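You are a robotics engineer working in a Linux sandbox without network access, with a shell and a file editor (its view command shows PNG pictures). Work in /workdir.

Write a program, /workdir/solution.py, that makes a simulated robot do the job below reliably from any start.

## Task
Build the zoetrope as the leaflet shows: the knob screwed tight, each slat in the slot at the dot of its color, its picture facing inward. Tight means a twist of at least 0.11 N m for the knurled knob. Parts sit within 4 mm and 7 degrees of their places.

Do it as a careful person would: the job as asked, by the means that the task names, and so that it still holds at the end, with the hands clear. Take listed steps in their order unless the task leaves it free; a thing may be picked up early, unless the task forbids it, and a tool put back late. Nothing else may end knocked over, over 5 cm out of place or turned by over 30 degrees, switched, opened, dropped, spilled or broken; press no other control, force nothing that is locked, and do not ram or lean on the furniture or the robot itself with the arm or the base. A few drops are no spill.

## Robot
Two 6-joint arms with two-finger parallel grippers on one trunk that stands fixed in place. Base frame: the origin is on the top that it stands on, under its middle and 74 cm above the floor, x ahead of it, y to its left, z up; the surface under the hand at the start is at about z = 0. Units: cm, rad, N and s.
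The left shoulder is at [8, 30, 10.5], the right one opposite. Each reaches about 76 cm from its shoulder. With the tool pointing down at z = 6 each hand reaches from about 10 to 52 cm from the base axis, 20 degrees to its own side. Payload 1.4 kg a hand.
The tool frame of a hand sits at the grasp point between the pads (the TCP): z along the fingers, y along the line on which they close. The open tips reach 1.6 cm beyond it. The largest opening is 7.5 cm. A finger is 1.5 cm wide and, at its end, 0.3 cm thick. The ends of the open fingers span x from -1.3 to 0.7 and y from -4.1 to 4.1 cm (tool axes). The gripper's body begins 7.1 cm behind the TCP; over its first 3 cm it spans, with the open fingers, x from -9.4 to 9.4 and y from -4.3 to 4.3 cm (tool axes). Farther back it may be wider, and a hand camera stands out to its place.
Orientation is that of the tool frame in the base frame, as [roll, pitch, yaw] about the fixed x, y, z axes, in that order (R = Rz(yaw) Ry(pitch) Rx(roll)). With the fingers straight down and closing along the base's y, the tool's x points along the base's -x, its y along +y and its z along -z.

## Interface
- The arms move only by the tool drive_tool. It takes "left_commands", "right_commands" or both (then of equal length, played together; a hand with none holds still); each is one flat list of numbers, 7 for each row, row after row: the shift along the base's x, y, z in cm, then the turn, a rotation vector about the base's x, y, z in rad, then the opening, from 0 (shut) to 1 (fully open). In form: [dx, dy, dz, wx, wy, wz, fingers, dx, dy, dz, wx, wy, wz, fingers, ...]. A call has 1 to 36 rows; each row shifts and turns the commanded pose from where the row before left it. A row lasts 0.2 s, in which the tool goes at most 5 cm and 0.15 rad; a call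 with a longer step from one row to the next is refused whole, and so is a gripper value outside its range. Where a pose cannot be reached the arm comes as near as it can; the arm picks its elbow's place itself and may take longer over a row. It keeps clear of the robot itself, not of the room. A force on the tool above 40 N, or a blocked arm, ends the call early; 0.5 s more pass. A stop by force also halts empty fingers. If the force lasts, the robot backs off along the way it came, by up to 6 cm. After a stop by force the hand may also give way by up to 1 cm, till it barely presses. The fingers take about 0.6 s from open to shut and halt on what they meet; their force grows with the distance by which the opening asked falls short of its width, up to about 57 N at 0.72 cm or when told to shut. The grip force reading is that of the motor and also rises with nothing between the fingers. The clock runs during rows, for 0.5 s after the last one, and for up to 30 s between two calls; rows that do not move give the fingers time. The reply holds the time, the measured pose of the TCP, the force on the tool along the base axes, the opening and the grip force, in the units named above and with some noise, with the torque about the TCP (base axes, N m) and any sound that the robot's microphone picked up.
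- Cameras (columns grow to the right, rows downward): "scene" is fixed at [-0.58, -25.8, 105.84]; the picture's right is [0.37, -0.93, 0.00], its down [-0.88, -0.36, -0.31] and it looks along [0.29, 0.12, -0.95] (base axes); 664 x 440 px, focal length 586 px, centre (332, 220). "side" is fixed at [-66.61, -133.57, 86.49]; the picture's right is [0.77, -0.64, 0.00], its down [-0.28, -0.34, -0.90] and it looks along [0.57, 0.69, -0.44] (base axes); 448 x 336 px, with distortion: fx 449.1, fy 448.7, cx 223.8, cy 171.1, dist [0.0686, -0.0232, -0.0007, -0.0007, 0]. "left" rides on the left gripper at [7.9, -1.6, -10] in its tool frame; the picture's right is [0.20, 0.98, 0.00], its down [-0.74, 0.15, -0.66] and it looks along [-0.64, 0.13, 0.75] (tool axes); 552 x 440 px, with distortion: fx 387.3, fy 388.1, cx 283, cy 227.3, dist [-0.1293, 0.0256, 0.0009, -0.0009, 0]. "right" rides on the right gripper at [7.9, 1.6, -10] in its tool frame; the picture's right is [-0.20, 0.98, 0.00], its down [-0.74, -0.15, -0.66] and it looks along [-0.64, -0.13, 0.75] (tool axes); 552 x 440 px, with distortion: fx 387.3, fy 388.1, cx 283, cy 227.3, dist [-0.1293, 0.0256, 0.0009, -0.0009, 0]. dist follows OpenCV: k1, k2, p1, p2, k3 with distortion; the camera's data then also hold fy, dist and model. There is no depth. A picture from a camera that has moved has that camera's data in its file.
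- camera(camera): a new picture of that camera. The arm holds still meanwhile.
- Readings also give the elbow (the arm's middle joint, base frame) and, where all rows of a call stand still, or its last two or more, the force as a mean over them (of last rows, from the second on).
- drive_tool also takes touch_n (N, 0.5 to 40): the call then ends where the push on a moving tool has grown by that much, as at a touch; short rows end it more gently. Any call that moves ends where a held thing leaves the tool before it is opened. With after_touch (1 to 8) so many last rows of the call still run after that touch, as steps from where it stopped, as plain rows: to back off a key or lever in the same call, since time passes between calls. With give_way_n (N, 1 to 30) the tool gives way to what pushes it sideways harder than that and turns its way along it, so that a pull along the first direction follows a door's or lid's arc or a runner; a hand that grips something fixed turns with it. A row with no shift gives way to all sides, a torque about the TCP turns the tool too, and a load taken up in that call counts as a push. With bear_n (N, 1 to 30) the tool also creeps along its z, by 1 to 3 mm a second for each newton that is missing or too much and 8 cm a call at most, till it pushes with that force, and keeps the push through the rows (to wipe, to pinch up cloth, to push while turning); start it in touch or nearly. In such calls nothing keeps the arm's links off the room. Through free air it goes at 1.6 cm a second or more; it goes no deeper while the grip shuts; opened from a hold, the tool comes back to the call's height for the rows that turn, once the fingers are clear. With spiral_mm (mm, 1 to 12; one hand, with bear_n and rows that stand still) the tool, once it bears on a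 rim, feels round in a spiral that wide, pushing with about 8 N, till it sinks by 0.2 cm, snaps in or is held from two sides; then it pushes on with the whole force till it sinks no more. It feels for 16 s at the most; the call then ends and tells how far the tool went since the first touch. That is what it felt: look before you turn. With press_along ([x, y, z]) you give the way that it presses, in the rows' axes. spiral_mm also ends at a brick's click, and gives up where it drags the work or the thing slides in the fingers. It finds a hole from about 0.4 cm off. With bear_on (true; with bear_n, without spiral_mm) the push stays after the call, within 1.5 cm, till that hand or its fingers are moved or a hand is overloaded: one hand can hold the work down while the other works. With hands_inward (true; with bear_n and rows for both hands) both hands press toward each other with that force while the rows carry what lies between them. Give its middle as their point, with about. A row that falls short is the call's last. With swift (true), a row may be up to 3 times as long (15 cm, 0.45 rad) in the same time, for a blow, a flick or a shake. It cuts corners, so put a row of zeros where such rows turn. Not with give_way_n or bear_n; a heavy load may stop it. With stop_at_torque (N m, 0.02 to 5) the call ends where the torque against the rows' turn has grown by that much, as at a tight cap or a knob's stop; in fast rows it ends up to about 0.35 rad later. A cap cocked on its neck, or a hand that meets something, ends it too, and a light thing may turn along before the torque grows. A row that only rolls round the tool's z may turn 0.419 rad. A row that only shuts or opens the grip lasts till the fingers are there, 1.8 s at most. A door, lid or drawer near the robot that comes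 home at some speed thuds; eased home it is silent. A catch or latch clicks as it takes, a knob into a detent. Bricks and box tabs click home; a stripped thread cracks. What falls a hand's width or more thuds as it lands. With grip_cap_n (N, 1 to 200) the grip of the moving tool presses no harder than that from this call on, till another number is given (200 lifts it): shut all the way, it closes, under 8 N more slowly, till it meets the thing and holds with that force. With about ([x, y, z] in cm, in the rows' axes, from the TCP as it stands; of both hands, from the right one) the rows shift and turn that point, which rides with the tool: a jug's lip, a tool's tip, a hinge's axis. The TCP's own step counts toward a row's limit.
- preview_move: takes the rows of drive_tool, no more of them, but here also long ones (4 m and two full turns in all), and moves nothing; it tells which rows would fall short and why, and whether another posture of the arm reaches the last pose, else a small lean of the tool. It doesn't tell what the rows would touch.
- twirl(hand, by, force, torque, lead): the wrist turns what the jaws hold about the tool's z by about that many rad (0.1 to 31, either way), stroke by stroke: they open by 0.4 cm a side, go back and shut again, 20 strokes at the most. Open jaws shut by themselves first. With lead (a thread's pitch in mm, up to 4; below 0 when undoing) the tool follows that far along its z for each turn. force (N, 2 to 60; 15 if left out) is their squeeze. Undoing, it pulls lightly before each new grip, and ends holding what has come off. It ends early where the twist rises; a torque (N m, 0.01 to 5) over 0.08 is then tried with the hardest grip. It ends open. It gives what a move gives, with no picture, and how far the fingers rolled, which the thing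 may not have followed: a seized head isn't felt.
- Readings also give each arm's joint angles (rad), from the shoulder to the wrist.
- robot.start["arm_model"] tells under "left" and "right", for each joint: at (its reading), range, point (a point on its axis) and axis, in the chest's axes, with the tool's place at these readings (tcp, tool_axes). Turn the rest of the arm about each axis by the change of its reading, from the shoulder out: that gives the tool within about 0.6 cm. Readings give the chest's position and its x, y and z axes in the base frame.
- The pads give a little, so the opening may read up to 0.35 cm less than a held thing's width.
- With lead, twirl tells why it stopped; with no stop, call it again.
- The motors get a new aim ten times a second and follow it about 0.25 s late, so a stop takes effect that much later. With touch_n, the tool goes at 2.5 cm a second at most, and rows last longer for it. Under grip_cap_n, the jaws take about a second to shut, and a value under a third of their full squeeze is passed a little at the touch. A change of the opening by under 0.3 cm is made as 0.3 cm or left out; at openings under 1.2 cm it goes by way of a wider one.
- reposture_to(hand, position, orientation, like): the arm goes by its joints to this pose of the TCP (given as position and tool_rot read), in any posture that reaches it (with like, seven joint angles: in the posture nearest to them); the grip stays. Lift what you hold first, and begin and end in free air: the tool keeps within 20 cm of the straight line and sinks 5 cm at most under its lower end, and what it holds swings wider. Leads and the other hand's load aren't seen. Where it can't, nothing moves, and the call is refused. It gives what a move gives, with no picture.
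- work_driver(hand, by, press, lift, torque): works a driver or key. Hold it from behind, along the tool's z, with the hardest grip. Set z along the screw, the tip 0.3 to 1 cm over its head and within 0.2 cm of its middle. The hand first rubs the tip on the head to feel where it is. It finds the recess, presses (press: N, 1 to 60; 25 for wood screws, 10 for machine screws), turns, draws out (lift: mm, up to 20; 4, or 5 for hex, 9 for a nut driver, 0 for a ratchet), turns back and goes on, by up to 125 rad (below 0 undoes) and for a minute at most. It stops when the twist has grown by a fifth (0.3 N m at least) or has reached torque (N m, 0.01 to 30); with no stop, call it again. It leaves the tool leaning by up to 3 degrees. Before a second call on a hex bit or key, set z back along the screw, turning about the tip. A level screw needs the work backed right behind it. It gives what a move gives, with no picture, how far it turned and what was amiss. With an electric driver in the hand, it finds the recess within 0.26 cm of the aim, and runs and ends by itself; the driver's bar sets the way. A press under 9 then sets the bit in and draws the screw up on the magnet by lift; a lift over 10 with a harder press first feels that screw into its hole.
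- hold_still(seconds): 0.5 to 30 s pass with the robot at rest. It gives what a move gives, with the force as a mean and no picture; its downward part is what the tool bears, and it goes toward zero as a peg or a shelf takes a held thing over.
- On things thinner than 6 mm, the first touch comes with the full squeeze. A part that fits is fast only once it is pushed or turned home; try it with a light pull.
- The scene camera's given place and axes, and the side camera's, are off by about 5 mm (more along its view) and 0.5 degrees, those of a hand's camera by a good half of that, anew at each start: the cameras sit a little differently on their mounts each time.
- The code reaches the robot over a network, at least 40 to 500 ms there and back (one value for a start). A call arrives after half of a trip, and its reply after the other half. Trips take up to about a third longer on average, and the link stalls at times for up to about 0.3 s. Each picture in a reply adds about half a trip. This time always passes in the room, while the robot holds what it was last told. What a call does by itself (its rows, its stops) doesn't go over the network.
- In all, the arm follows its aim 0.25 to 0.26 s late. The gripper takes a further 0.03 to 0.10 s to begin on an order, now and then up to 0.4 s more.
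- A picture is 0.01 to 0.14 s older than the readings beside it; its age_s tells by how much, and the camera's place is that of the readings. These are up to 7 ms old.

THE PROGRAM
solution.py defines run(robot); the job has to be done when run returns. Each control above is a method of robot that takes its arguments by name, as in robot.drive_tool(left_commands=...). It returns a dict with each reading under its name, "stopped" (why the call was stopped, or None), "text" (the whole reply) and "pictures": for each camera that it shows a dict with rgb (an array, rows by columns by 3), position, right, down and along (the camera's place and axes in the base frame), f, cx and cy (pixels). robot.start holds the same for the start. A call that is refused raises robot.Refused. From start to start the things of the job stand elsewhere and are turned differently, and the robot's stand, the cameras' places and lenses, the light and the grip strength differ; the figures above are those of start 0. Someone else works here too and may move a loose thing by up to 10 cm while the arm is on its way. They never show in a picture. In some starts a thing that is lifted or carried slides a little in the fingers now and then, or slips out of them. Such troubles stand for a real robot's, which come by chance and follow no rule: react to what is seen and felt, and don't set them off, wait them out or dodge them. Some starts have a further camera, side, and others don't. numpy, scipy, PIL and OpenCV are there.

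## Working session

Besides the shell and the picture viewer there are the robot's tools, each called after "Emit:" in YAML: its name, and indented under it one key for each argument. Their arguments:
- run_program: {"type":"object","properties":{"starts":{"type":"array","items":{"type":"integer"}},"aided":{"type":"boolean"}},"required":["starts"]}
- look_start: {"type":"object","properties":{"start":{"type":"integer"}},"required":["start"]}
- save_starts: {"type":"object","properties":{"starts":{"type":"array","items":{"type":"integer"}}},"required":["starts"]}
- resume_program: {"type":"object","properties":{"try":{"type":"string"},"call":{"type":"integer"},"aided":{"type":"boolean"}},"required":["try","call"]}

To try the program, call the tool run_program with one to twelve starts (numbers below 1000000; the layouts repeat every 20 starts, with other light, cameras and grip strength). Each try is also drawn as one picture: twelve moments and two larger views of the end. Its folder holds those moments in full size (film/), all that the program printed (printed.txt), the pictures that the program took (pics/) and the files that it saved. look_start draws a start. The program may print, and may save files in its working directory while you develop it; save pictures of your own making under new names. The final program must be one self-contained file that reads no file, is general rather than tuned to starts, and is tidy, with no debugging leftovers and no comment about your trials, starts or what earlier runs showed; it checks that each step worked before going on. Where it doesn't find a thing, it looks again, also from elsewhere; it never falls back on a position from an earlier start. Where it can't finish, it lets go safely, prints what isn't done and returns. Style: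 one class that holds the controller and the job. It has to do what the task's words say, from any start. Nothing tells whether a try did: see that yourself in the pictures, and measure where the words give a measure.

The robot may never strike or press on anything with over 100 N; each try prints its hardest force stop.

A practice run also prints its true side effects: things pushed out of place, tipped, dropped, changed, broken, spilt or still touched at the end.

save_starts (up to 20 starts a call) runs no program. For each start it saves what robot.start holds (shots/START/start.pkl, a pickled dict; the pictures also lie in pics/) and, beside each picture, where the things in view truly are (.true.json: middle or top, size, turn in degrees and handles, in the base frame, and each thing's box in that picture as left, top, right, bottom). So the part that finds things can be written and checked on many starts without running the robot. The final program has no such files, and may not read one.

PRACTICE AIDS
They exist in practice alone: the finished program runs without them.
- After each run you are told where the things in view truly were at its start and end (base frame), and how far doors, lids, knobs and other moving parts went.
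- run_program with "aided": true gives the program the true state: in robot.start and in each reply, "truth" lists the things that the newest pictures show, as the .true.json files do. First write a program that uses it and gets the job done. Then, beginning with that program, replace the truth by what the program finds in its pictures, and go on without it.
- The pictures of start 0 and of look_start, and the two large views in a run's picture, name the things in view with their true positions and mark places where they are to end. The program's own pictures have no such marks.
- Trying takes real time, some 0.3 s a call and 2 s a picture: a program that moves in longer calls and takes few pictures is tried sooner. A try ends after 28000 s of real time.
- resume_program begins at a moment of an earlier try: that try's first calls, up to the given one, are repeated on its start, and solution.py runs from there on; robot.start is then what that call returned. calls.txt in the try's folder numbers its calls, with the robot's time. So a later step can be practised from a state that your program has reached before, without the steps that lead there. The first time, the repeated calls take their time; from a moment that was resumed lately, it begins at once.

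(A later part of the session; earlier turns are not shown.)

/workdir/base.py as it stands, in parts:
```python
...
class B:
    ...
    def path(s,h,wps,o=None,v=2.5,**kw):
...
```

```bash
cd /workdir && sed -n 1,430p src/c_job.py
```

```text
# ---------------------------------------------------------------- the job

WORK_X = 20.0
CARRY_HEIGHT, RIGHT_CLEAR, LEFT_CLEAR, SLAT_CLEAR = 6.2, 13.0, 18.0, 20.5
SLAT_GRIP = np.array([0, 0.2, 8.4]), attitude(-90 * DEG, 21 * DEG)
SPINDLE_GRIP, HUB_GRIP = 6.8, MOUNTED_PLATE + 2.9
KNOB_TORQUE = 0.16
TIP_LEAN = 37 * DEG
WORK_AZIMUTH, DRAG_RANGE = 50 * DEG, (10 * DEG, 84 * DEG)
SLOT_TRIES = (0, 0), (0, 0), (-0.08, 0.1), (0.08, -0.1), (0, 0.25), (0, -0.25), (-0.18, 0), (0.18, 0)
ATTEMPTS = 5

# How far a pose may be off, as three shifts and three turns.
HELD_ROUND = np.array([0.2, 0.2, 0.5, 0.03, 0.03, 0.05])
HELD_SLAT = np.array([0.1, 0.05, 0.05, 0.008, 0.02, 0.01])
SLAT_SWING = np.array([0.002, 0.002, 0.002, 0.03, 0.001, 0.001])


class Mishap(Exception):
    """A step did not work, but may if it is tried again."""


class Zoetrope:
    def __init__(self, robot):
        self.robot = robot
        self.left, self.right = self.hands = self.new_hand("left", LEFT_CLEAR), self.new_hand("right", RIGHT_CLEAR)
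        self.note(robot.start)
        self.foot = self.new_thing("foot", foot_model(), 0.0, 0.81)
        self.bearing = self.new_thing("bearing", bearing_model(), TRAY_FLOOR, 2.55, brass=True)
        self.knob = self.new_thing("knob", knob_model(), TRAY_FLOOR, 2.55, brass=True)
        self.disc = self.new_thing("disc", disc_model(), TRAY_FLOOR + PLATE_THICKNESS, 3.35, shape=disc_outline(),
                                   turns=np.arange(-180, 180, 6) * DEG)
        self.tray = self.new_thing("slat tray", tray_model(range(10)), TRAY_FLOOR, turns=np.arange(-9, 10, 4.5) * DEG)
        self.slat = self.new_thing("slat", None, TRAY_FLOOR, 0.4)
        self.sockets = {}
        self.grey = tone(TRAY_GREY)
        self.in_tray = list(COLOURS)
        self.seated = []

    def new_hand(self, name, clear):
        """A hand's error is the turn and the rise that take its readings to the truth."""
        start = self.robot.start
        chest = np.array(start["chest position"], float), rot(rotvec(np.array(start["chest axes"], float).T))
        view = make_view(start["pictures"][name])
        mount = compose(invert(self.read_pose(start, name)), (view.eye, view.axes))
        return Record(name=name, arm=arm_geometry(start["arm_model"][name], chest), read_mount=mount, mount=mount,
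                      error=(np.eye(3), 0.0), known_errors=[], opening=1.0, load=None, clear=clear)

    @staticmethod
    def new_thing(name, part, height, width=None, brass=False, shape=None, turns=(0.0,)):
        return Record(name=name, part=part, height=height, width=width, brass=brass, shape=shape, turns=turns,
                      pose=None, home=None, released=False, tipped=None)

    def tipped_form(self, thing, tilt):
        """A brass part as it rests on its side or head."""
        part = tipped_model(thing.part, 0.53 if thing is self.bearing else 0.33, tilt)
        return self.new_thing(thing.name, part, TRAY_FLOOR, thing.width, True, turns=np.arange(0, 360, 30) * DEG)

    # ------------------------------------------------------------ moving

    @staticmethod
    def read_pose(reply, name):
        return np.array(reply[name + "_position"], float), Rotation.from_euler("xyz", reply[name + "_tool_rot"]).as_matrix()

    def note(self, reply):
        for hand in self.hands:
            hand.read = self.read_pose(reply, hand.name)
            hand.gap = reply[hand.name + "_opening"]
        return reply

    @staticmethod
    def tool(hand):
        return hand.read[0] + hand.error[1] * Z, hand.error[0] @ hand.read[1]

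    @staticmethod
    def as_read(hand, pose):
        return pose[0] - hand.error[1] * Z, hand.error[0].T @ pose[1]

    def drive(self, hand, rows, **options):
        """Plays rows of shift and turn; tells why they were stopped, if they were."""
        for first in range(0, len(rows), 36):
            numbers = [float(n) for row in rows[first:first + 36] for n in (*row, hand.opening)]
            reply = self.note(self.robot.drive_tool(**{hand.name + "_commands": numbers}, **options))
            if reply["stopped"] or "out of reach" in reply["text"]:
                return reply["stopped"] or "out of reach"
        return None

    def move(self, hand, *goals, step=2.5, **options):
        """Takes the tool through the goals in straight lines."""
        rows = []
        start = last = hand.read
        for goal in [self.as_read(hand, goal) for goal in goals]:
            count = 1 + int(max(np.linalg.norm(goal[0] - start[0]) / step, np.linalg.norm(rotvec(goal[1] @ start[1].T)) / 0.1))
            for k in range(count):
                pose = eased(hand.arm, between(start, goal, (k + 1) / count))
                row = np.r_[pose[0] - last[0], rotvec(pose[1] @ last[1].T)]
                pieces = 1 + int(np.linalg.norm(row[3:]) / 0.14)
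                rows += [row / pieces] * pieces
                last = pose
            start = goal
        return self.drive(hand, rows, **options)

    def reaches(self, hand, goal):
        """Whether the tool gets to this very pose, within the joints' limits and clear of the robot."""
        point, turn = self.as_read(hand, goal)
        if strain(hand.arm, (point, turn)) > 0.01:
            return False
        row = [*(point - hand.read[0]), *rotvec(turn @ hand.read[1].T), hand.opening]
        return "fall short" not in self.robot.preview_move(**{hand.name + "_commands": [float(n) for n in row]})["text"]

    def go(self, hand, *goals, **options):
        """A move that is meant to touch nothing."""
        stop = self.move(hand, *goals, **options)
        if hand.load:
            self.check_hold(hand)
        if stop:
            raise Mishap(f"the {hand.name} hand was stopped: {stop}")

    def rise(self, hand, height, **options):
        point, turn = self.tool(hand)
        if point[2] < height - 0.3:
            self.go(hand, (at_height(point, height), turn), **options)

    def travel(self, hand, goal, height=None):
        """Up to a clear height, across (well away from the shoulder), and down to the goal."""
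        self.recall(hand, goal)
        start, base = self.tool(hand), hand.arm.points[0]
        way = [start, goal]
        middle = between(start, goal, 0.5)
        if apart(middle, [base]) < min(16, apart(start, [base]) - 0.5, apart(goal, [base]) - 0.5):
            way.insert(1, (base + 18 * unit(at_height(middle[0] - base, 0)), middle[1]))
        heights = [start[0][2], 0, goal[0][2]] if len(way) == 3 else [start[0][2], goal[0][2]]
        way = [(at_height(point, max(height or hand.clear, z)), turn) for (point, turn), z in zip(way, heights)]
        self.go(hand, *(way if apart(start, goal) > 1.5 else []), goal)

    def fingers(self, hand, gap, **options):
        hand.opening = gap / 7.5
        self.drive(hand, [np.zeros(6)] * 3, **options)

    @staticmethod
    def feels(hand, thing):
        return max(thing.width - 0.45, 0.4 * thing.width) < hand.gap < thing.width + 0.3

    def grasp(self, hand, thing, **options):
        self.fingers(hand, 0, **options)
        if not self.feels(hand, thing):
            raise Mishap(f"the {hand.name} hand missed the {thing.name}")

    def take(self, hand, thing, pose, put_back):
        self.grasp(hand, thing)
        grip = compose(invert(self.tool(hand)), pose)
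        hand.load = Record(thing=thing, rough_grip=grip, grip=grip, slid=0.0, put_back=put_back)

    def held(self, hand):
        return compose(self.tool(hand), hand.load.grip)

    def check_hold(self, hand):
        thing = hand.load.thing
        if not self.feels(hand, thing):
            hand.load, thing.released = None, True
            raise Mishap(f"the {thing.name} slipped out of the {hand.name} hand")

    def release(self, hand):
        """Opens a little and goes straight up."""
        hand.load = None
        if hand.opening == 0:
            self.fingers(hand, hand.gap + 1.8, grip_cap_n=200)
        self.rise(hand, hand.clear)

    def downward(self, point):
        """The right tool's attitude over a point, turned so that its camera clears the shoulder."""
        return attitude(bearing_of(point - self.right.arm.points[0]) - 35 * DEG)

    def over(self, thing, height, back=0.0):
        turn = self.downward(thing.pose[0])
        return at_height(thing.pose[0], height) + back * turn[:, 0], turn

    def park(self, hand):
        side = 1 if hand is self.left else -1
        self.travel(hand, (hand.arm.points[0] * [1, 1, 0] + [24, side * 16, 19], attitude(side * 20 * DEG, 10 * DEG)), 19)

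    # ------------------------------------------------------------ seeing

    def picture(self, camera):
        return make_view(self.robot.camera(camera=camera)["pictures"][camera])

    def look(self, hand):
        view = self.picture(hand.name)
        hand.read = compose((view.eye, view.axes), invert(hand.read_mount))
        view.doubt = self.recall(hand, hand.read)
        self.aim_view(hand, view)
        if hand.load:
            self.follow_load(hand, view)
        mask_solids(view)
        return view

    def aim_view(self, hand, view):
        tool = self.tool(hand)
        view.eye, view.axes = compose(tool, hand.mount)
        view.pivot = tool[0]
        view.solids = moved(finger_model(hand.gap), tool).solids

    def follow_load(self, hand, view):
        """Finds where the held part is now, for it may have slid in the fingers."""
        load, tool = hand.load, self.tool(hand)
        found = (self.fit_slat if load.thing is self.slat else self.fit_round)(view, load, tool)
        if found.share > 0.5:
            load.grip = compose(invert(tool), found.pose)
        view.solids += moved(model(solids=[post(1.4, 0, 2)]) if load.thing.brass else load.thing.part, self.held(hand)).solids

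    @staticmethod
    def fit_round(view, load, tool):
        part, prior = load.thing.part, compose(tool, load.rough_grip)
        if load.thing.brass:
            starts = [fit(brass_only(view), part, prior, HELD_ROUND, (20, 14, 10, 6, 5)).pose]
        else:
            starts = [shifted(prior, -slide * prior[1][:, 2]) for slide in np.arange(0, 1.6, 0.3)]
        return best(fit(view, part, prior, HELD_ROUND, (4, 3, 2, 2), start) for start in starts)

    def fit_slat(self, view, load, tool):
        """A slat that has slid may also have swung between the pads."""
        around = joined(*[moved(standing_slat(), self.slot(colour)) for colour in self.seated],
                        *[moved(thing.part, thing.pose) for thing in (self.disc, self.tray)])
        view = Record(**{**vars(view), "solids": view.solids + around.solids})
        prior = compose(tool, load.rough_grip)
        slide = slat_slide(view, prior)
        prior = shifted(prior, -slide * prior[1][:, 2])
        load.slid += slide
        if load.slid > 0.2:
            prior = fit(view, load.thing.part, prior, SLAT_SWING, (10, 8, 6, 5), pivot=tool[0]).pose
        load.rough_grip = compose(invert(tool), prior)
        return fit(view, load.thing.part, prior, HELD_SLAT, (3, 2, 2), pivot=tool[0])

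    def calibrate(self, hand):
        """Finds where the camera truly sits, from the fingers' outline against what passes behind them."""
        brightest = make_view(self.robot.start["pictures"][hand.name]).rgb
        part = finger_model(hand.gap)
        part.solids = part.solids[1:]
        for shift in (NONE, -6 * X, 6 * Y, -6 * Y + 4 * X):
            if shift.any():
                self.go(hand, shifted(self.tool(hand), shift))
            view = self.picture(hand.name)
            view.rgb = brightest = np.where((view.rgb.sum(2) > brightest.sum(2))[..., None], view.rgb, brightest)
            view.tone = tone(cv2.GaussianBlur(view.rgb, (0, 0), 0.8))
            view.eye, view.axes = hand.read_mount
            start = max((search(view, part, upright(z * Z), 0.9, 0.06) for z in np.arange(-0.8, 0.81, 0.1)),
                        key=lambda found: found[0])[1]
            found = fit(view, part, upright(NONE), [0.3] * 3 + [0.005] * 3, (5, 3, 2), start)
            if found.share > 0.8:
                hand.mount = compose(invert(found.pose), hand.read_mount)
                return
        raise Mishap(f"the {hand.name} camera doesn't see its fingers clearly")

    @staticmethod
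    def rough_place(view, thing, around, reach):
        """The best match of the thing's probes near a pose: (score, pose)."""
        if thing.shape is None:
            return search(view, thing.part, around, reach, 0.35, thing.turns)
        return search(view, thing.part, search(view, thing.shape, around, reach, 0.5)[1], 1.3, 0.3, thing.turns)

    @staticmethod
    def exact_place(view, thing, rough):
        if thing.brass:
            flat, spread = brass_only(view), [1, 1, 0.25, 0.02, 0.02, 0.3]
            priors = [spun(rough, turn) for turn in thing.turns]
            return best(fit(view, thing.part, prior, spread, (2, 2), fit(flat, thing.part, prior, spread, (16, 10, 6, 5)).pose)
                        for prior in priors)
        spread = [0.7, 0.7, 12 * view.doubt, view.doubt, view.doubt, 0.04]
        ahead = unit(at_height(rough[0] - view.eye, 0))
        tilts = view.doubt * np.array([NONE, ahead, -ahead, np.cross(Z, ahead), np.cross(ahead, Z)])
        point, turn = best(fit(view, thing.part, rough, spread, (14, 12, 10, 6, 5), (rough[0], rot(tilt) @ rough[1]), view.pivot)
                           for tilt in tilts).pose
        starts = [rough] + [(point, rot(tilt) @ turn) for tilt in (*0.4 * tilts, *0.8 * tilts[3:])]
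        return best(fit(view, thing.part, rough, spread, (4, 3, 2, 2), start, view.pivot) for start in starts)

    def sight(self, hand, thing, view, reach=2.5):
        """Finds the thing near where it was, in the hand's picture. Large things also show the hand's error."""
        found = self.exact_place(view, thing, thing.pose)
        if found.share < 0.7 or found.count < 10:
            again = self.exact_place(view, thing, self.rough_place(view, thing, thing.pose, reach)[1])
            found = max(found, again, key=lambda result: result.share)
            if found.share < 0.55 or found.count < 25:
                return False
        point, turn = found.pose
        if thing is self.disc:
            turn = turn @ turn_by_dots(view, thing.part, found.pose)
        if not thing.brass:
            tilt = swing(turn[:, 2], Z)
            point, turn = view.pivot + tilt @ (point - view.pivot), tilt @ turn
            hand.error = tilt @ hand.error[0], hand.error[1] + thing.height - point[2]
            hand.known_errors.append((place(hand.read, hand.mount[0]), hand.error, found.doubt[3:5].max()))
            point = at_height(point, thing.height)
            self.aim_view(hand, view)
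        thing.pose = upright(point, bearing_of(turn[:, 0]))
        return True

    def watch(self, hand, thing):
        view = self.look(hand)
        if not self.sight(hand, thing, view):
            raise Mishap(f"the {thing.name} is not where it was")
        return view

    @staticmethod
    def recall(hand, pose):
        """Takes the error that is best known for a pose like this one; tells by what angle it may be off."""
        eye, least = place(pose, hand.mount[0]), np.inf
        for where, error, doubt in hand.known_errors:
            doubt += 0.003 + 0.0018 * np.linalg.norm(eye - where)
            if doubt < least:
                hand.error, least = error, doubt
        return min(least, 0.06)

    def candidates(self, views, hand, thing):
        """Likely places of the thing within the hand's reach, best first."""
        base = hand.arm.points[0]
        views = [without_glare(view) if thing.brass else view for view in views]
        half = 3 if thing.brass else 6
        tiles = [upright([base[0] + x, base[1] + y, thing.height])
                 for x in range(3 + half, 39, 2 * half) for y in range(half - 36, 36, 2 * half)]
        found = [self.rough_place(view, thing, tile, half + 0.2) for view in views for tile in tiles]
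        return [pose for score, pose in sorted(found, key=lambda result: -result[0])
                if score > 0.33 and 10 < apart(pose, [base]) < 48]

    def viewpoint(self, hand, thing, aside=0.0):
        if thing is self.tray:
            return compose(thing.pose, (np.array([aside, 11.0, 17.0]), attitude(-90 * DEG - aside * 1.6 * DEG, 8 * DEG)))
        if hand is self.left:
            return compose(upright(thing.pose[0], WORK_AZIMUTH), (np.array([2.0, -1.0, 14.0]), attitude(-90 * DEG, 15 * DEG)))
        return self.over(thing, RIGHT_CLEAR, back=2.0)

    def surveys(self, hand):
        """Pictures of the hand's side of the table, from one place after another."""
        base = hand.arm.points[0]
        inward = 1 if hand is self.right else -1
        yield self.look(hand), self.picture("scene")
        for aside, lean in ((60 * DEG, 0), (20 * DEG, 10 * DEG)):
            for azimuth in np.array([35, 0, -35, 65]) * inward * DEG:
                point = at_height(base + rot(azimuth * Z) @ (22 * X), 20)
                self.travel(hand, (point, attitude(azimuth - aside, lean)), 20)
                yield self.look(hand), self.picture("scene")

    def confirm(self, hand, thing):
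        """Goes to see whether the thing is where it is thought to be."""
        viewpoint = self.viewpoint(hand, thing)
        if strain(hand.arm, viewpoint) > 25 * DEG:
            return False
        self.travel(hand, viewpoint)
        view = self.look(hand)
        if thing.brass and thing.released:
            thing.tipped = self.seen_tipped(view, thing)
            if thing.tipped:
                return True
        if not self.sight(hand, thing, view, 3.5):
            return False
        if thing is self.bearing and not shows_hole(view, thing.pose[0] + BEARING_HEIGHT * Z):
            self.knob.pose = thing.pose
            return False
        return True

    def seen_tipped(self, view, thing):
        """The form in which the picture shows a fallen brass part, unless that is upright."""
        rough = self.rough_place(view, thing, upright(at_height(thing.pose[0], TRAY_FLOOR)), 3.5)[1]
        forms = [thing, self.tipped_form(thing, 90 * DEG)]
        if thing is self.knob:
            on_head = self.tipped_form(thing, 180 * DEG)
            if shows_hole(view, self.exact_place(view, on_head, rough).pose[0] + 2 * Z):
                forms[0] = on_head
        found, form = max(((self.exact_place(view, form, rough), form) for form in forms), key=lambda pair: pair[0].share)
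        if form is thing or found.share < 0.65:
            return None
        form.pose = upright(found.pose[0], bearing_of(found.pose[1][:, 0]))
        return form

    def find(self, hand, thing):
        """Brings the hand to where its camera sees the thing, searching for it if need be."""
        if thing.pose is not None and self.confirm(hand, thing):
            return
        tried = []
        for views in self.surveys(hand):
            enough = len(tried) + 3
            for pose in self.candidates(views, hand, thing):
                if len(tried) < enough and all(apart(pose, other) > 3 for other in tried):
                    thing.pose = pose
                    if self.confirm(hand, thing):
                        return
                    tried.append(pose)
        raise Mishap(f"the {thing.name} was not found")

    def home_in(self, hand, thing, stance, tolerance, **options):
        """Goes to a stance that depends on the thing's pose, till the picture shows the tool there."""
        for _ in range(5):
            self.go(hand, stance(), **options)
            self.watch(hand, thing)
            if apart(self.tool(hand), stance()) < tolerance:
                return
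        if apart(self.tool(hand), stance()) > tolerance + 0.3:
            raise Mishap(f"the {hand.name} hand doesn't get to the {thing.name}")

    # ------------------------------------------------------------ foot, bearing, disc and knob

    def prepare(self):
        for hand in self.hands:
            self.park(hand)
            self.calibrate(hand)

    def pick(self, thing, height):
        """Takes a round thing with the right hand, the tool on its axis."""
        hand = self.right
        hand.opening = max(thing.width + 2.2, 4.0) / 7.5
        self.find(hand, thing)
        for _ in range(4):
            if thing.tipped:
                self.set_upright(thing)
                self.find(hand, thing)
        if thing.tipped:
            raise Mishap(f"the {thing.name} doesn't stand up")
        self.home_in(hand, thing, lambda: self.over(thing, (SPINDLE_TIP + 0.5 if height >= SPINDLE_GRIP else height) + 2.5), 0.4)
        if thing.brass and thing.pose[0][2] < TRAY_FLOOR / 3:
            height -= 0.3
        self.home_in(hand, thing, lambda: self.over(thing, height), 0.12, touch_n=12)
        source = thing.pose
        thing.home = thing.home or source

        def put_back():
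            self.travel(hand, self.carrying(source, source[0][2] + 1.5), hand.clear + 1)
            self.move(hand, self.carrying(source, source[0][2] - 0.5), step=0.5, touch_n=8)

        self.take(hand, thing, source, put_back)
```

```bash
cd /workdir && sed -n 431,900p src/c_job.py
```

```text
    def set_upright(self, thing):
        """Lifts a fallen brass part, tips it most of the way back and lets it down where it first stood."""
        hand, form = self.right, thing.tipped

        def stance(point, heading, lean, above):
            turn = attitude(heading, lean)
            return at_height(point, np.clip(point[2], 0, TRAY_FLOOR) + BRASS_RADIUS + above) - 1.05 * turn[:, 2], turn

        top = bearing_of(form.pose[1][:, 0])
        ways = [(top + flip, sign * lean) for lean in (TIP_LEAN, TIP_LEAN / 2, 0) for flip, sign in ((np.pi, 1), (0, -1))]
        for k, (heading, lean) in enumerate(ways):
            if all(self.reaches(hand, stance(form.pose[0], heading, lean, above)) for above in (0, 3)):
                break
        self.travel(hand, stance(form.pose[0], heading, lean, 3))
        self.watch(hand, form)
        self.move(hand, stance(form.pose[0], heading, lean, 2), stance(form.pose[0], heading, lean, 0), step=0.5, touch_n=8)
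        self.grasp(hand, form)
        thing.pose, thing.tipped = thing.home, None
        side = np.sign(wrap(heading - bearing_of(form.pose[0] - hand.arm.points[0])))
        sideways = bearing_of(thing.home[0] - hand.arm.points[0]) + side * 60 * DEG, TIP_LEAN * (1 if k % 2 else -1)
        self.travel(hand, stance(thing.home[0], *sideways, 2), CARRY_HEIGHT + 2)
        self.move(hand, stance(thing.home[0], *sideways, 0.15), step=0.5, touch_n=8)
        self.release(hand)

    def carrying(self, place, height):
        """The right tool's pose that holds its part upright over a place."""
        point, axes = self.right.load.grip
        turn = self.downward(place[0])
        turn = swing(turn @ axes[:, 2], Z) @ turn
        return at_height(place[0], height) - turn @ point, turn

    def set_at_work_place(self, thing):
        """Sets the foot where both hands can work on it, by its spindle or by the mounted disc."""
        hand = self.right
        goal = upright([WORK_X, min(self.tray.pose[0][1] - TRAY_HALF_WIDTH - 9, -7), 0])
        self.find(hand, thing)
        if apart(thing.pose, goal) < 2.5:
            return
        self.pick(thing, SPINDLE_GRIP if thing is self.foot else HUB_GRIP)
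        point, turn = self.tool(hand)
        hand.load.put_back = lambda: self.move(hand, (at_height(self.tool(hand)[0], point[2] - 0.2), turn), step=0.4)
        self.go(hand, (point + 1.8 * Z, turn), step=0.6)
        self.go(hand, (at_height(goal[0], point[2] + 1.3), turn), step=1.2)
        hand.load.put_back()
        thing.pose = at_height(self.tool(hand)[0], thing.height), thing.pose[1]
        self.release(hand)
        self.find(hand, thing)
        if apart(thing.pose, goal) > 2.5:
            raise Mishap("the foot is not at the work place")

    def lower(self, seat):
        """Lowers the held part to its seat, feeling round for the hole where it is held up."""
        hand = self.right
        for _ in range(3):
            drop = self.held(hand)[0][2] - seat + 0.9
            touched = self.move(hand, shifted(self.tool(hand), -drop * Z), step=0.5, touch_n=8)
            self.check_hold(hand)
            self.look(hand)
            above = self.held(hand)[0][2] - seat
            if not touched or above < -0.45:
                break
            if above < 0.3:
                return
            self.drive(hand, [np.zeros(6)] * 2, bear_n=8, spiral_mm=6)
        raise Mishap(f"the {hand.load.thing.name} doesn't go onto the spindle")

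    def sits(self, thing, axis, seat):
        """Whether the picture shows the part on the spindle, at the height of its seat."""
        hand = self.right
        self.travel(hand, self.viewpoint(hand, axis))
        view = self.look(hand)
        rough = upright(at_height(axis.pose[0], seat))
        if not thing.brass:
            rough = self.rough_place(view, thing, rough, 1.0)[1]
        found = self.exact_place(view, thing, rough)
        if found.share < 0.6 or apart(found.pose, rough) > 1 or abs(found.pose[0][2] - seat) > 0.4:
            return False
        thing.pose, thing.height = upright(at_height(found.pose[0], seat), bearing_of(found.pose[1][:, 0])), seat
        return True

    def mount(self, thing, grip_height, axis, seat):
        """Puts a part onto the spindle; axis is the thing that shows where the spindle is."""
        hand = self.right
        if thing.released and self.sits(thing, axis, seat):
            return
        if axis is self.foot:
            self.set_at_work_place(axis)
        else:
            self.find(hand, axis)
        self.home_in(hand, axis, lambda: self.over(axis, SPINDLE_TIP + 3), 0.3)
        underside = PLATE_THICKNESS if thing is self.disc else 0
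        self.pick(thing, grip_height)
        self.rise(hand, CARRY_HEIGHT)
        self.look(hand)
        away = unit(at_height(thing.pose[0] - axis.pose[0], 0))
        if apart(thing.pose, axis.pose) > 22:
            self.travel(hand, self.carrying(shifted(axis.pose, 18 * away), self.held(hand)[0][2]), CARRY_HEIGHT)
        self.travel(hand, self.carrying(axis.pose, SPINDLE_TIP + underside + 1.8), hand.clear + 1)
        for _ in range(5):
            if thing.brass:
                self.watch(hand, axis)
            else:
                self.look(hand)
            goal = self.carrying(axis.pose, SPINDLE_TIP + underside + 0.4)
            if apart(goal, self.tool(hand)) < 0.1 and abs(goal[0][2] - self.tool(hand)[0][2]) < 0.3:
                break
            self.go(hand, goal)
        self.lower(seat)
        self.release(hand)
        thing.released = True
        if not self.sits(thing, axis, seat):
            raise Mishap(f"the {thing.name} is not seen on the spindle")

    def mount_bearing(self):
        self.find(self.right, self.disc)
        self.mount(self.bearing, TRAY_FLOOR + 1.9, self.foot, COLLAR_TOP)
        self.foot.part = joined(self.foot.part, model(solids=[post(1.3, COLLAR_TOP, COLLAR_TOP + BEARING_HEIGHT)]))

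    def mount_disc(self):
        self.mount(self.disc, TRAY_FLOOR + 2.6, self.foot, MOUNTED_PLATE)

    def mount_knob(self):
        self.mount(self.knob, TRAY_FLOOR + 1.9, self.disc, THREAD_START)
        self.disc.part = disc_model(with_knob=True)

    def tighten_knob(self):
        hand, disc = self.right, self.disc
        self.find(hand, disc)
        for turns in range(12):
            self.home_in(hand, disc, lambda: self.over(disc, max(THREAD_START - 0.16 * turns, KNOB_SEAT) + 1.9), 0.15, touch_n=12)
            reply = self.note(self.robot.twirl(hand=hand.name, by=10, force=15, torque=KNOB_TORQUE, lead=1.0))
            self.fingers(hand, 4.8)
            if "twist" in (reply["stopped"] or ""):
                self.rise(hand, hand.clear)
                if self.sits(self.knob, disc, KNOB_SEAT):
                    return
                break
        raise Mishap("the knob is not tight on its seat")

    def azimuth(self, colour):
        return wrap(bearing_of(self.disc.pose[1][:, 0]) + SLOT_ANGLE[colour])

    def turn_by_hub(self):
        """Turns the bare disc till the first slot faces the left arm."""
        hand, disc = self.right, self.disc
        for _ in range(5):
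            hand.opening = 5.5 / 7.5
            self.set_at_work_place(disc)
            needed = wrap(WORK_AZIMUTH - self.azimuth(LEAFLET_ORDER[0]))
            if abs(needed) < 6 * DEG:
                self.park(hand)
                return
            angle = np.clip(needed, -100 * DEG, 100 * DEG)
            turn = rot((35 * DEG - angle / 2) * Z) @ self.downward(disc.pose[0])
            self.home_in(hand, disc, lambda: (at_height(disc.pose[0], hand.clear - 1), turn), 0.4)
            self.home_in(hand, disc, lambda: (at_height(disc.pose[0], HUB_GRIP), turn), 0.15, touch_n=12)
            self.grasp(hand, disc, grip_cap_n=20)
            self.go(hand, (self.tool(hand)[0], rot(angle * Z) @ turn))
            disc.pose = disc.pose[0], rot(angle * Z) @ disc.pose[1]
            self.release(hand)
        raise Mishap("the disc doesn't turn")

    # ------------------------------------------------------------ slats

    def colour_scores(self, view):
        """How well each colour fits the slat in each of the tray's sockets."""
        tray = self.tray
        sockets = [compose(tray.pose, upright(spot)) for spot in TRAY_SOCKETS]
        self.grey = np.median(pixels(view.tone, project(view, probes_in_sight(view, tray.part, tray.pose)[:, 1])), axis=0)
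        slats = [moved(standing_slat(), socket).solids[0] for socket in sockets]
        vivid = [0.5 if colour == "white" else 1 for colour in COLOURS]
        return np.array([max(colour_match(view, socket, self.grey, slats[:k] + slats[k + 1:]), key=lambda row: max(row * vivid))
                         for k, socket in enumerate(sockets)])

    def sort_slats(self):
        """Tells which colour stands in which socket of the tray.

        How the tray seems to shift between the side views also shows the hand's error about the vertical.
        """
        hand, tray = self.left, self.tray
        self.find(hand, tray)
        scores, seen = 0, []
        for aside in (0, 6, -7):
            self.travel(hand, self.viewpoint(hand, tray, aside))
            scores = scores + self.colour_scores(self.watch(hand, tray))
            seen.append((self.tool(hand)[0], tray.pose[0]))
        sockets, colours = linear_sum_assignment(-scores)
        if np.sort(scores[sockets, colours])[1] < 0.5:
            raise Mishap("the slats' colours are not clear")
        self.sockets = {list(COLOURS)[colour]: socket for socket, colour in zip(sockets, colours)}
        walked, drift = np.subtract(seen[2], seen[1])
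        turn = rot(np.clip(wrap(bearing_of(walked) - bearing_of(walked - drift)), -0.12, 0.12) * Z)
        hand.known_errors = [(where, (turn @ error[0], error[1]), doubt) for where, error, doubt in hand.known_errors]
        tray.pose = seen[2][0] + turn @ (tray.pose[0] - seen[2][0]), turn @ tray.pose[1]
        self.watch(hand, tray)
        self.park(hand)

    def socket(self, colour):
        return compose(self.tray.pose, upright(TRAY_SOCKETS[self.sockets[colour]]))

    def slot(self, colour):
        return compose(self.disc.pose, slot_pose(colour))

    def update_models(self):
        self.tray.part = tray_model([self.sockets[colour] for colour in self.in_tray])
        self.disc.part = disc_model(self.seated, True)

    def reach_slat(self, holder, socket, gap, back=0.0):
        """Sets the open fingers round the top of the slat in a socket, after a look from so far back."""
        hand = self.left
        hand.opening = gap / 7.5

        def stance(above, behind=0.0):
            return compose(socket(), shifted(SLAT_GRIP, above * Z + behind * Y))

        self.travel(hand, stance(4.3, back))
        if not self.sight(hand, holder, self.look(hand)):
            self.find(hand, holder)
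            self.travel(hand, stance(4.3, back))
            self.watch(hand, holder)
        if apart(self.tool(hand), stance(4.3, back)) > 0.5:
            self.home_in(hand, holder, lambda: stance(4.3, back), 0.3)
        if back:
            self.go(hand, stance(4.3))
        self.home_in(hand, holder, lambda: stance(0), 0.15, touch_n=12)

    def take_slat(self, colour):
        hand = self.left
        self.reach_slat(self.tray, lambda: self.socket(colour), 3.6, max(0, -1.2 * TRAY_SOCKETS[self.sockets[colour]][1]))

        def put_back():
            self.insert_slat(self.tray, lambda: self.socket(colour), 0)
            self.in_tray.append(colour)
            self.update_models()

        point, axes = compose(invert(self.tool(hand)), self.socket(colour))
        between_pads = point * [1, 0, 1], swing(axes[:, 0], np.sign(axes[1, 0]) * Y) @ axes
        self.slat.part = slat_model(colour)
        self.take(hand, self.slat, self.socket(colour), put_back)
        hand.load.rough_grip = hand.load.grip = between_pads
        self.in_tray.remove(colour)
        self.update_models()
        self.go(hand, shifted(self.tool(hand), 2.2 * Z), step=0.6)

    def insert_slat(self, holder, socket, outside):
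        """Stands the held slat in a socket, coming from so far outside it."""
        hand = self.left

        def stance(out, above, along=0.0):
            return compose(compose(socket(), upright([out, along, SOCKET_HEIGHT + above])), invert(hand.load.grip))

        self.travel(hand, stance(outside, 2.2), SLAT_CLEAR)
        self.watch(hand, holder)
        if strain(hand.arm, self.as_read(hand, stance(0, 0.6))) > 5 * DEG:
            raise Mishap("the slot is out of the left hand's reach")
        self.home_in(hand, holder, lambda: stance(0.6 * outside, 1.2), 0.5)
        for out, along in SLOT_TRIES:
            self.home_in(hand, holder, lambda: stance(out, 0.6, along), 0.08)
            self.move(hand, shifted(self.tool(hand), -(SOCKET_HEIGHT + 1.3) * Z), step=0.4, touch_n=8)
            self.check_hold(hand)
            self.sight(hand, holder, self.look(hand))
            if abs(self.held(hand)[0][2] - holder.height) < 0.4 and apart(self.held(hand), socket()) < 0.4:
                return
            self.rise(hand, stance(0, 0.6)[0][2])
        raise Mishap(f"the slat doesn't go into the {holder.name}")

    def drag(self, angle):
        """Turns the disc by the seated slat that the left hand holds."""
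        hand, disc = self.left, self.disc
        axis = upright(disc.pose[0])
        local = compose(invert(axis), shifted(self.tool(hand), 0.15 * Z))
        count = 1 + int(abs(angle) / (5 * DEG))
        disc.pose = disc.pose[0], rot(angle * Z) @ disc.pose[1]
        self.go(hand, *[compose(upright(axis[0], angle * (k + 1) / count), local) for k in range(count)])

    def way_round(self, colour):
        """The turn that brings a slot to the work place, in a direction in which slats keep coming to hand."""
        short = wrap(WORK_AZIMUTH - self.azimuth(colour))
        for angle in (short, short - np.sign(short) * 2 * np.pi):
            if all(self.within_reach(share * angle) for share in np.linspace(0, 1, 30)):
                return angle
        return short

    def within_reach(self, turn=0.0):
        return [c for c in self.seated if DRAG_RANGE[0] - 3 * DEG < wrap(self.azimuth(c) + turn) < DRAG_RANGE[1] + 5 * DEG]

    def drag_towards(self, colour, by):
        now = self.azimuth(by)
        self.drag(np.clip(now + self.way_round(colour), *DRAG_RANGE) - now)

    def bring_round(self, colour):
        """Turns the disc, by the seated slats, till this colour's slot is at the work place."""
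        for _ in range(8):
            if abs(wrap(WORK_AZIMUTH - self.azimuth(colour))) < 12 * DEG:
                return
            if not self.seated:
                self.park(self.left)
                self.turn_by_hub()
                continue
            if not self.within_reach():
                break
            handle = (min if self.way_round(colour) > 0 else max)(self.within_reach(), key=self.azimuth)
            self.reach_slat(self.disc, lambda: self.slot(handle), 2.8)
            self.grasp(self.left, self.slat)
            self.drag_towards(colour, handle)
            self.release(self.left)
            self.watch(self.left, self.disc)
        raise Mishap("the disc doesn't turn")

    def stands(self, colour, view):
        """Whether the picture shows the slat of this colour standing in its slot."""
        neighbours = [moved(standing_slat(0.4), self.slot(c)).solids[0] for c in self.seated if c != colour]
        return colour_match(view, self.slot(colour), self.grey, neighbours)[:, list(COLOURS).index(colour)].max() > 0.3

    def check_slat(self, colour):
        hand, disc = self.left, self.disc
        if self.stands(colour, self.watch(hand, disc)):
            return
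        for aside in (0, 4, -4):
            self.travel(hand, shifted(self.viewpoint(hand, disc), aside * X + 4 * Z))
            if self.stands(colour, self.watch(hand, disc)):
                return
        raise Mishap(f"the {colour} slat is not seen in its slot")

    def mount_slat(self, colour):
        hand = self.left
        if colour in self.in_tray:
            self.bring_round(colour)
            self.take_slat(colour)
        if hand.load:
            self.insert_slat(self.disc, lambda: self.slot(colour), 2.5)
            hand.load = None
            self.seated.append(colour)
            self.update_models()
            following = [c for c in LEAFLET_ORDER if c not in self.seated]
            if following:
                self.drag_towards(following[0], colour)
            self.release(hand)
        elif colour in self.seated:
            self.find(hand, self.disc)
        else:
            raise Mishap(f"the {colour} slat is lost")
        self.check_slat(colour)

    # ------------------------------------------------------------ the whole job

    def steps(self):
        return [("calibrating the cameras", self.prepare), ("sorting the slats", self.sort_slats),
                ("placing the foot", lambda: self.set_at_work_place(self.foot)), ("mounting the bearing", self.mount_bearing),
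                ("mounting the disc", self.mount_disc), ("mounting the knob", self.mount_knob),
                ("tightening the knob", self.tighten_knob), ("turning the disc", self.turn_by_hub),
                *[(f"mounting the {c} slat", lambda c=c: self.mount_slat(c)) for c in LEAFLET_ORDER]]

    def free_hands(self):
        """Puts back what the hands hold and takes them up and out of the work."""
        for hand in self.hands:
            if hand.load:
                hand.load.put_back()
            self.release(hand)

    def attempt(self, name, step):
        try:
            step()
            return True
        except (Mishap, self.robot.Refused) as trouble:
            print(f"{name}: {trouble}")
            return False

    def complete(self, name, step):
        for _ in range(ATTEMPTS):
            if self.attempt(name, step):
                return True
            self.attempt("freeing the hands", self.free_hands)
        return False

    def run(self):
        left_over = self.steps()
        while left_over and self.complete(*left_over[0]):
            left_over.pop(0)
        for hand in self.hands:
            self.attempt("clearing away", lambda: self.park(hand))
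        print("Not done: " + ", ".join(name for name, _ in left_over) if left_over else "The zoetrope is built.")


def run(robot):
    Zoetrope(robot).run()
```

```bash
cd /workdir && cat src/z_dev.py build.sh x_tip.py fv.py lg.sh; cp solution.py solution_024.py.bak; sed -n 30,50p runs/024_start1004/calls.txt
```

```text
# ======== dev harness
import pickle, sys, traceback, time
np.set_printoptions(precision=2, suppress=True, linewidth=200)
LOG = open('log.txt', 'w'); FITS = []; EVENTS = []; S = Record(step='', found=[], call=0, t=0, truth={}, truths=[], shots=[])
def log(*a): print(f'[{S.call} t{S.t:.0f}]', *a, file=LOG, flush=True)
def caller(n=2):
    f = sys._getframe(n); out = []
    while f and len(out) < 4:
        if f.f_code.co_name not in ('<lambda>', 'drive', 'move', 'go', 'run', 'method', 'exact_place', '<genexpr>'): out.append(f.f_code.co_name)
        f = f.f_back
    return '<'.join(out[:3])
class Spy:
    def __init__(s, robot): s.r = robot; s.start = robot.start; s.Refused = robot.Refused; s.tr(robot.start)
    def tr(s, r):
        t = r.get('truth')
        if t:
            S.truth.update({x['name']: x for x in t}); S.truths.append((S.call, t))
    def __getattr__(s, n):
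        def method(**kw):
            r = getattr(s.r, n)(**kw); S.call += 1; S.t = r.get('t', S.t); s.tr(r)
            if n == 'camera': S.shots.append(S.call)
            if 't' in r:
                h = kw.get('hand') or ('left' if 'left_commands' in kw else 'right')
                rows = np.array(kw.get(h + '_commands', [0] * 7)).reshape(-1, 7)
                extra = [l for l in r['text'].split('\n') if not l.startswith(('t:', 'left_', 'right_', 'chest', 'left joints allow', 'right joints allow', 'truth'))]
                log(n if n != 'drive_tool' else '', h[0], caller(), len(rows), 'd', rows[:, :3].sum(0), 'p', r[h + '_position'], 'F', r[h + '_wrist_force'], 'o', r[h + '_opening'],
                    {k: v for k, v in kw.items() if 'commands' not in k} or '', extra or '', r['stopped'] or '')
            return r
        return method
_fit = fit; _make_view = make_view
def make_view(picture):
    v = _make_view(picture); v.call = S.call; return v
def fit(view, part, prior, spread, reaches, start=None, pivot=None):
    r = _fit(view, part, prior, spread, reaches, start, pivot); d = compose(invert(prior), r.pose)
    r.index = len(FITS); FITS.append(dict(call=view.call, who=caller(), view={k: v for k, v in vars(view).items() if k not in ('rgb', 'tone', 'free')}, part=part, prior=prior, spread=spread, reaches=reaches, start=start, pivot=pivot, result=r))
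    if 'calibrate' in caller(): log('    fit', len(FITS) - 1, 'pic', view.call, caller(), 'p', r.pose[0], 'd', d[0], (rotvec(d[1]) / DEG).round(1), 'share %.2f' % r.share, r.count)
    return r
class Dev(Zoetrope):
    def exact_place(self, view, thing, rough):
        r = Zoetrope.exact_place(view, thing, rough); d = compose(invert(rough), r.pose)
        S.last = r; S.found.append(r)
        if 0: log('    fit', r.index, 'pic', view.call, thing.name, 'p', r.pose[0], 'd', d[0], (rotvec(d[1]) / DEG).round(1), 'share %.2f' % r.share, r.count, 'merit %.0f' % r.merit)
        return r
    def colour_scores(self, view):
        sc = super().colour_scores(view); S.scores = S.scores + sc; return sc
    def sort_slats(self):
        S.scores = 0; super().sort_slats(); want = ['teal','pink','yellow','purple','red','white','green','brown','blue','orange']
        m = S.scores[:, [list(COLOURS).index(c) for c in want]]; d = np.diag(m)
        ok = [self.sockets[c] for c in want] == list(range(10)); log('SORT', ok, d, 'margin %.2f' % (d[:, None] + d - m - m.T + 9 * np.eye(10)).min())
        if not ok: print('SORT WRONG')
    def follow_load(self, hand, view):
        vars(hand.load).setdefault('first_grip', hand.load.rough_grip)
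        n = len(FITS); super().follow_load(hand, view); d = compose(invert(hand.load.first_grip), hand.load.grip)
        r = FITS[-1]['result'] if hand.load.thing is self.slat else best(f['result'] for f in FITS[n + hand.load.thing.brass:])
        EVENTS.append(dict(kind='load', call=view.call, index=r.index, name=hand.load.thing.name, step=S.step, tool=self.tool(hand), first=hand.load.first_grip, grip=hand.load.grip))
        log('  load', r.index, 'pic', view.call, hand.load.thing.name, 'p', self.held(hand)[0], 'd', d[0], (rotvec(d[1]) / DEG).round(1), 'share %.2f' % r.share, r.count)
    def sits(self, thing, axis, seat):
        ok = super().sits(thing, axis, seat); r = S.last; log('  sits', thing.name, ok, r.pose[0], 'seat', seat, 'share %.2f' % r.share); return ok
    def stands(self, colour, view):
        nb = [moved(standing_slat(0.4), self.slot(c)).solids[0] for c in self.seated if c != colour]
        log('  STANDS', colour, '%.2f' % colour_match(view, self.slot(colour), self.grey, nb)[:, list(COLOURS).index(colour)].max()); return super().stands(colour, view)
    def attempt(self, name, step):
        def f():
            try: step()
            except (Mishap, self.robot.Refused) as e: log('MISHAP', name, e); raise
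        return super().attempt(name, f)
    def sight(self, hand, thing, view, *a, **k):
        m = len(S.found); ok = super().sight(hand, thing, view, *a, **k)
        r = max(S.found[m:], key=lambda r: r.share)
        EVENTS.append(dict(kind='sight', call=view.call, index=r.index, name=thing.name, ok=ok, step=S.step, tool=self.tool(hand), pose=thing.pose, error=hand.error, hand=hand.name, who=caller()))
        log('  sight', r.index, thing.name, ok, '%.2f' % r.share, r.count, thing.pose[0], 'yaw %.1f' % (bearing_of(thing.pose[1][:, 0]) / DEG), 'err', (rotvec(hand.error[0]) / DEG).round(1), '%.2f' % hand.error[1], 'tool', self.tool(hand)[0], 'dbt %.3f' % view.doubt, 'RE' * (len(S.found) > m + 1)); return ok
    def steps(self):
        def wrapped(name, step):
            def f():
                S.step = name; log('=====', name); step(); LOG.flush()
            return f
        return [(n, wrapped(n, s)) for n, s in super().steps()][:UPTO]
#EXTRA
def run(robot):
    job = None
    try:
        job = Dev(Spy(robot)); job.run()
    except Exception:
        log(traceback.format_exc()); print('EXC', traceback.format_exc().splitlines()[-1])
    keep = {e['index'] for e in EVENTS}
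    for i, f in enumerate(FITS):
        if i not in keep and 'calibrate' not in f['who'] and 'sits' not in f['who']: FITS[i] = None
    pickle.dump(dict(fits=FITS, events=EVENTS, truths=S.truths, shots=S.shots), open('fits.pkl', 'wb'))
#!/bin/bash
# build.sh [upto] [extra.py]   |  build.sh final
cd /workdir
cat src/a_core.py src/b_kit.py src/c_job.py > solution.py
if [ "$1" != final ]; then
  echo "UPTO = ${1:-99}" >> solution.py
  if [ -n "$2" ]; then sed -e "/^#EXTRA/r $2" src/z_dev.py >> solution.py; else cat src/z_dev.py >> solution.py; fi
fi
python3 -c "import ast;ast.parse(open('/workdir/solution.py').read())"
class Dev(Dev):
    def steps(self):
        def tipit(thing, times):
            hand = self.right
            self.find(hand, self.disc); hand.opening = 4.8 / 7.5
            self.find(hand, thing); thing.home = thing.pose; thing.released = True
            form = self.new_thing(thing.name, thing.part, 0.4, thing.width, True); form.pose = upright(thing.pose[0], bearing_of(thing.pose[0] - hand.arm.points[0]) + 90 * DEG)
            thing.tipped = form; self.set_upright(thing); self.find(hand, thing)
            log('STATE', thing.name, thing.tipped and (thing.tipped.pose[0], len(thing.tipped.part.edges), bearing_of(thing.tipped.pose[1][:,0]) / DEG), [(x['centre'], x['yaw'], x['tilt']) for x in S.truth.values() if thing.name in x['name']])
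            if times > 1 and thing.tipped:
                form = thing.tipped; self.tipped_form_ = None
                form.part = moved(form.part, upright(NONE, np.pi)); form.pose = spun(form.pose, np.pi)
                self.set_upright(thing); self.find(hand, thing)
                log('STATE', thing.name, thing.tipped and (thing.tipped.pose[0], len(thing.tipped.part.edges), bearing_of(thing.tipped.pose[1][:,0]) / DEG), [(x['centre'], x['yaw'], x['tilt']) for x in S.truth.values() if thing.name in x['name']])
            for _ in range(4):
                if thing.tipped:
                    self.set_upright(thing); self.find(hand, thing)
                    log('STATE', thing.name, thing.tipped and (thing.tipped.pose[0], len(thing.tipped.part.edges), bearing_of(thing.tipped.pose[1][:,0]) / DEG), [(x['centre'], x['yaw'], x['tilt']) for x in S.truth.values() if thing.name in x['name']])
        return super().steps()[:1] + [('tip bearing', lambda: tipit(self.bearing, 1)), ('tip knob', lambda: tipit(self.knob, 2))]
"""fv.py RUN fit,fit,.. [scale] [cols] [crop]"""
import sys,glob,pickle,os
import M
from M import *
from lib import load
from draw import overlay,sheet
np.set_printoptions(precision=2,suppress=True,linewidth=200)
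def rundir(r): return r if os.path.isdir(str(r)) else sorted(glob.glob(f'/workdir/runs/{r}*'))[0]
class Run:
    def __init__(s,r):
        s.d=rundir(r); D=pickle.load(open(s.d+'/fits.pkl','rb')); s.fits=D['fits']; s.truths=D['truths']; s.D=D
        fs=sorted((f[:-4] for f in glob.glob(s.d+'/pics/*.png') if not os.path.basename(f).startswith('000_')),key=lambda f:int(os.path.basename(f).split('_')[0]))
        calls=D.get('shots') or [int(l.split()[0]) for l in open(s.d+'/calls.txt') if 'camera' in l]; s.pics=dict(zip(calls[::-1],fs[::-1]))
        s.off=D.get('offset',0)
    def view(s,i,mask=True):
        f=s.fits[i]; v=make_view(load(s.pics[f['call']+s.off])); vars(v).update(f['view'])
        if mask and v.solids: mask_solids(v)
        return v
    def truth(s,call):
        T={}
        for c,t in s.truths:
            if c<=call: T.update({x['name']:x for x in t})
        return T
if __name__=='__main__':
    R=Run(sys.argv[1]); sc=float(sys.argv[3]) if len(sys.argv)>3 else 1.5; cols=int(sys.argv[4]) if len(sys.argv)>4 else 2
    crop=tuple(map(int,sys.argv[5].split('x'))) if len(sys.argv)>5 else None
    sheet('v/a.png',[overlay(M,R.view(int(i)),R.fits[int(i)]['part'],R.fits[int(i)]['result'].pose,sc,crop,text=f'fit {i}') for i in sys.argv[2].split(',')],cols)
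#!/bin/bash
# lg.sh RUN from [to]
sed -n "/===== .*$2/,/===== .*${3:-NEVER}/p" runs/$1*/log.txt | sed 's/\["stopped in row \([0-9]*\) (\w* hand): the force on the tool changed.*/TOUCH \1/' | cut -c1-${W:-210}
30 46.3 s drive_tool
31 47.9 s drive_tool
32 49.4 s drive_tool
33 51.2 s drive_tool
34 52.6 s drive_tool
35 53.8 s drive_tool
36 54.1 s camera
37 54.7 s camera
38 55.1 s camera
39 62.0 s drive_tool
40 62.3 s camera
41 66.9 s drive_tool
42 67.1 s camera
43 68.5 s drive_tool
44 68.7 s camera
45 69.3 s camera
46 69.8 s camera
47 74.2 s drive_tool
48 74.5 s camera
49 76.3 s drive_tool
50 76.5 s camera
```

View /workdir/runs/024_start1004/film.png

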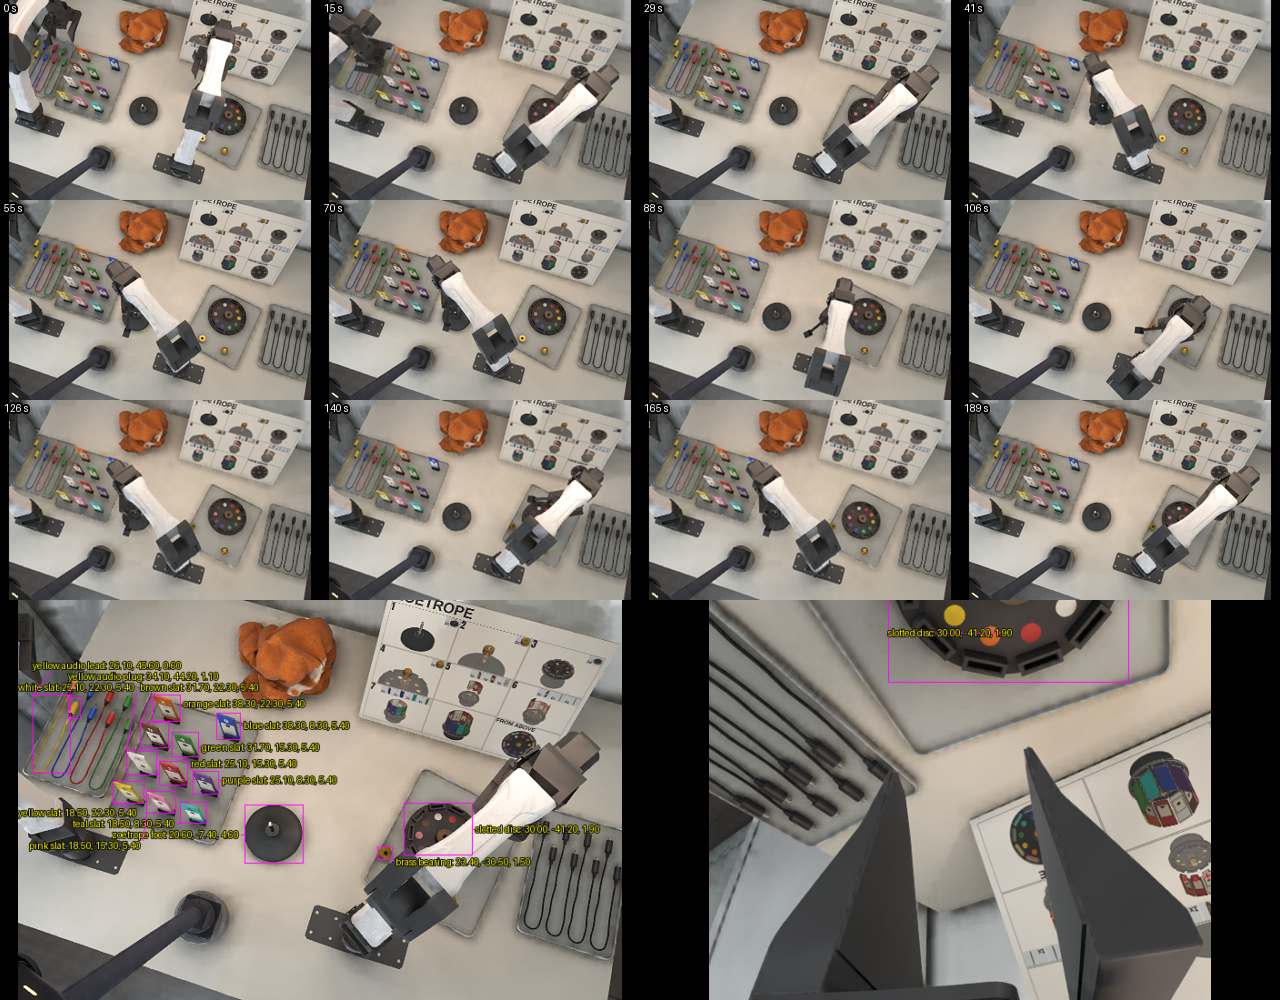

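```bash
cd /workdir && cat mont.py; python3 - <<'E'
import cv2,glob,numpy as np,os
fs=sorted(glob.glob('runs/024_start1004/pics/*_right.png'))
fs=[f for f in fs if 49<=int(os.path.basename(f)[:3])<=107]
ims=[]
for f in fs:
    im=cv2.resize(cv2.imread(f),None,fx=0.58,fy=0.58); cv2.putText(im,os.path.basename(f)[:3],(5,20),0,0.7,(0,255,255),2); ims.append(im)
while len(ims)%5: ims.append(ims[0]*0)
cv2.imwrite('v/a.png',np.vstack([np.hstack(ims[i:i+5]) for i in range(0,len(ims),5)]))
print(len(fs))
E
```

```text
import sys,cv2,numpy as np
def mont(out,paths,cols=2,scale=1.,rot=False):
    ims=[]
    for p in paths:
        im=cv2.imread(p) if isinstance(p,str) else p
        if rot: im=im[::-1,::-1].copy()
        im=cv2.resize(im,None,fx=scale,fy=scale,interpolation=cv2.INTER_CUBIC if scale>1 else cv2.INTER_AREA)
        if isinstance(p,str): cv2.putText(im,p.split('/')[-1][:-4],(4,16),0,.5,(0,255,255),1)
        ims.append(im)
    H=max(i.shape[0] for i in ims);W=max(i.shape[1] for i in ims)
    ims=[cv2.copyMakeBorder(i,0,H-i.shape[0],0,W-i.shape[1],0) for i in ims]
    while len(ims)%cols: ims.append(np.zeros_like(ims[0]))
    cv2.imwrite(out,np.vstack([np.hstack(ims[i:i+cols]) for i in range(0,len(ims),cols)]))
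if __name__=='__main__':
    mont(sys.argv[1],sys.argv[5:],int(sys.argv[2]),float(sys.argv[3]),sys.argv[4]=='r')
23
```

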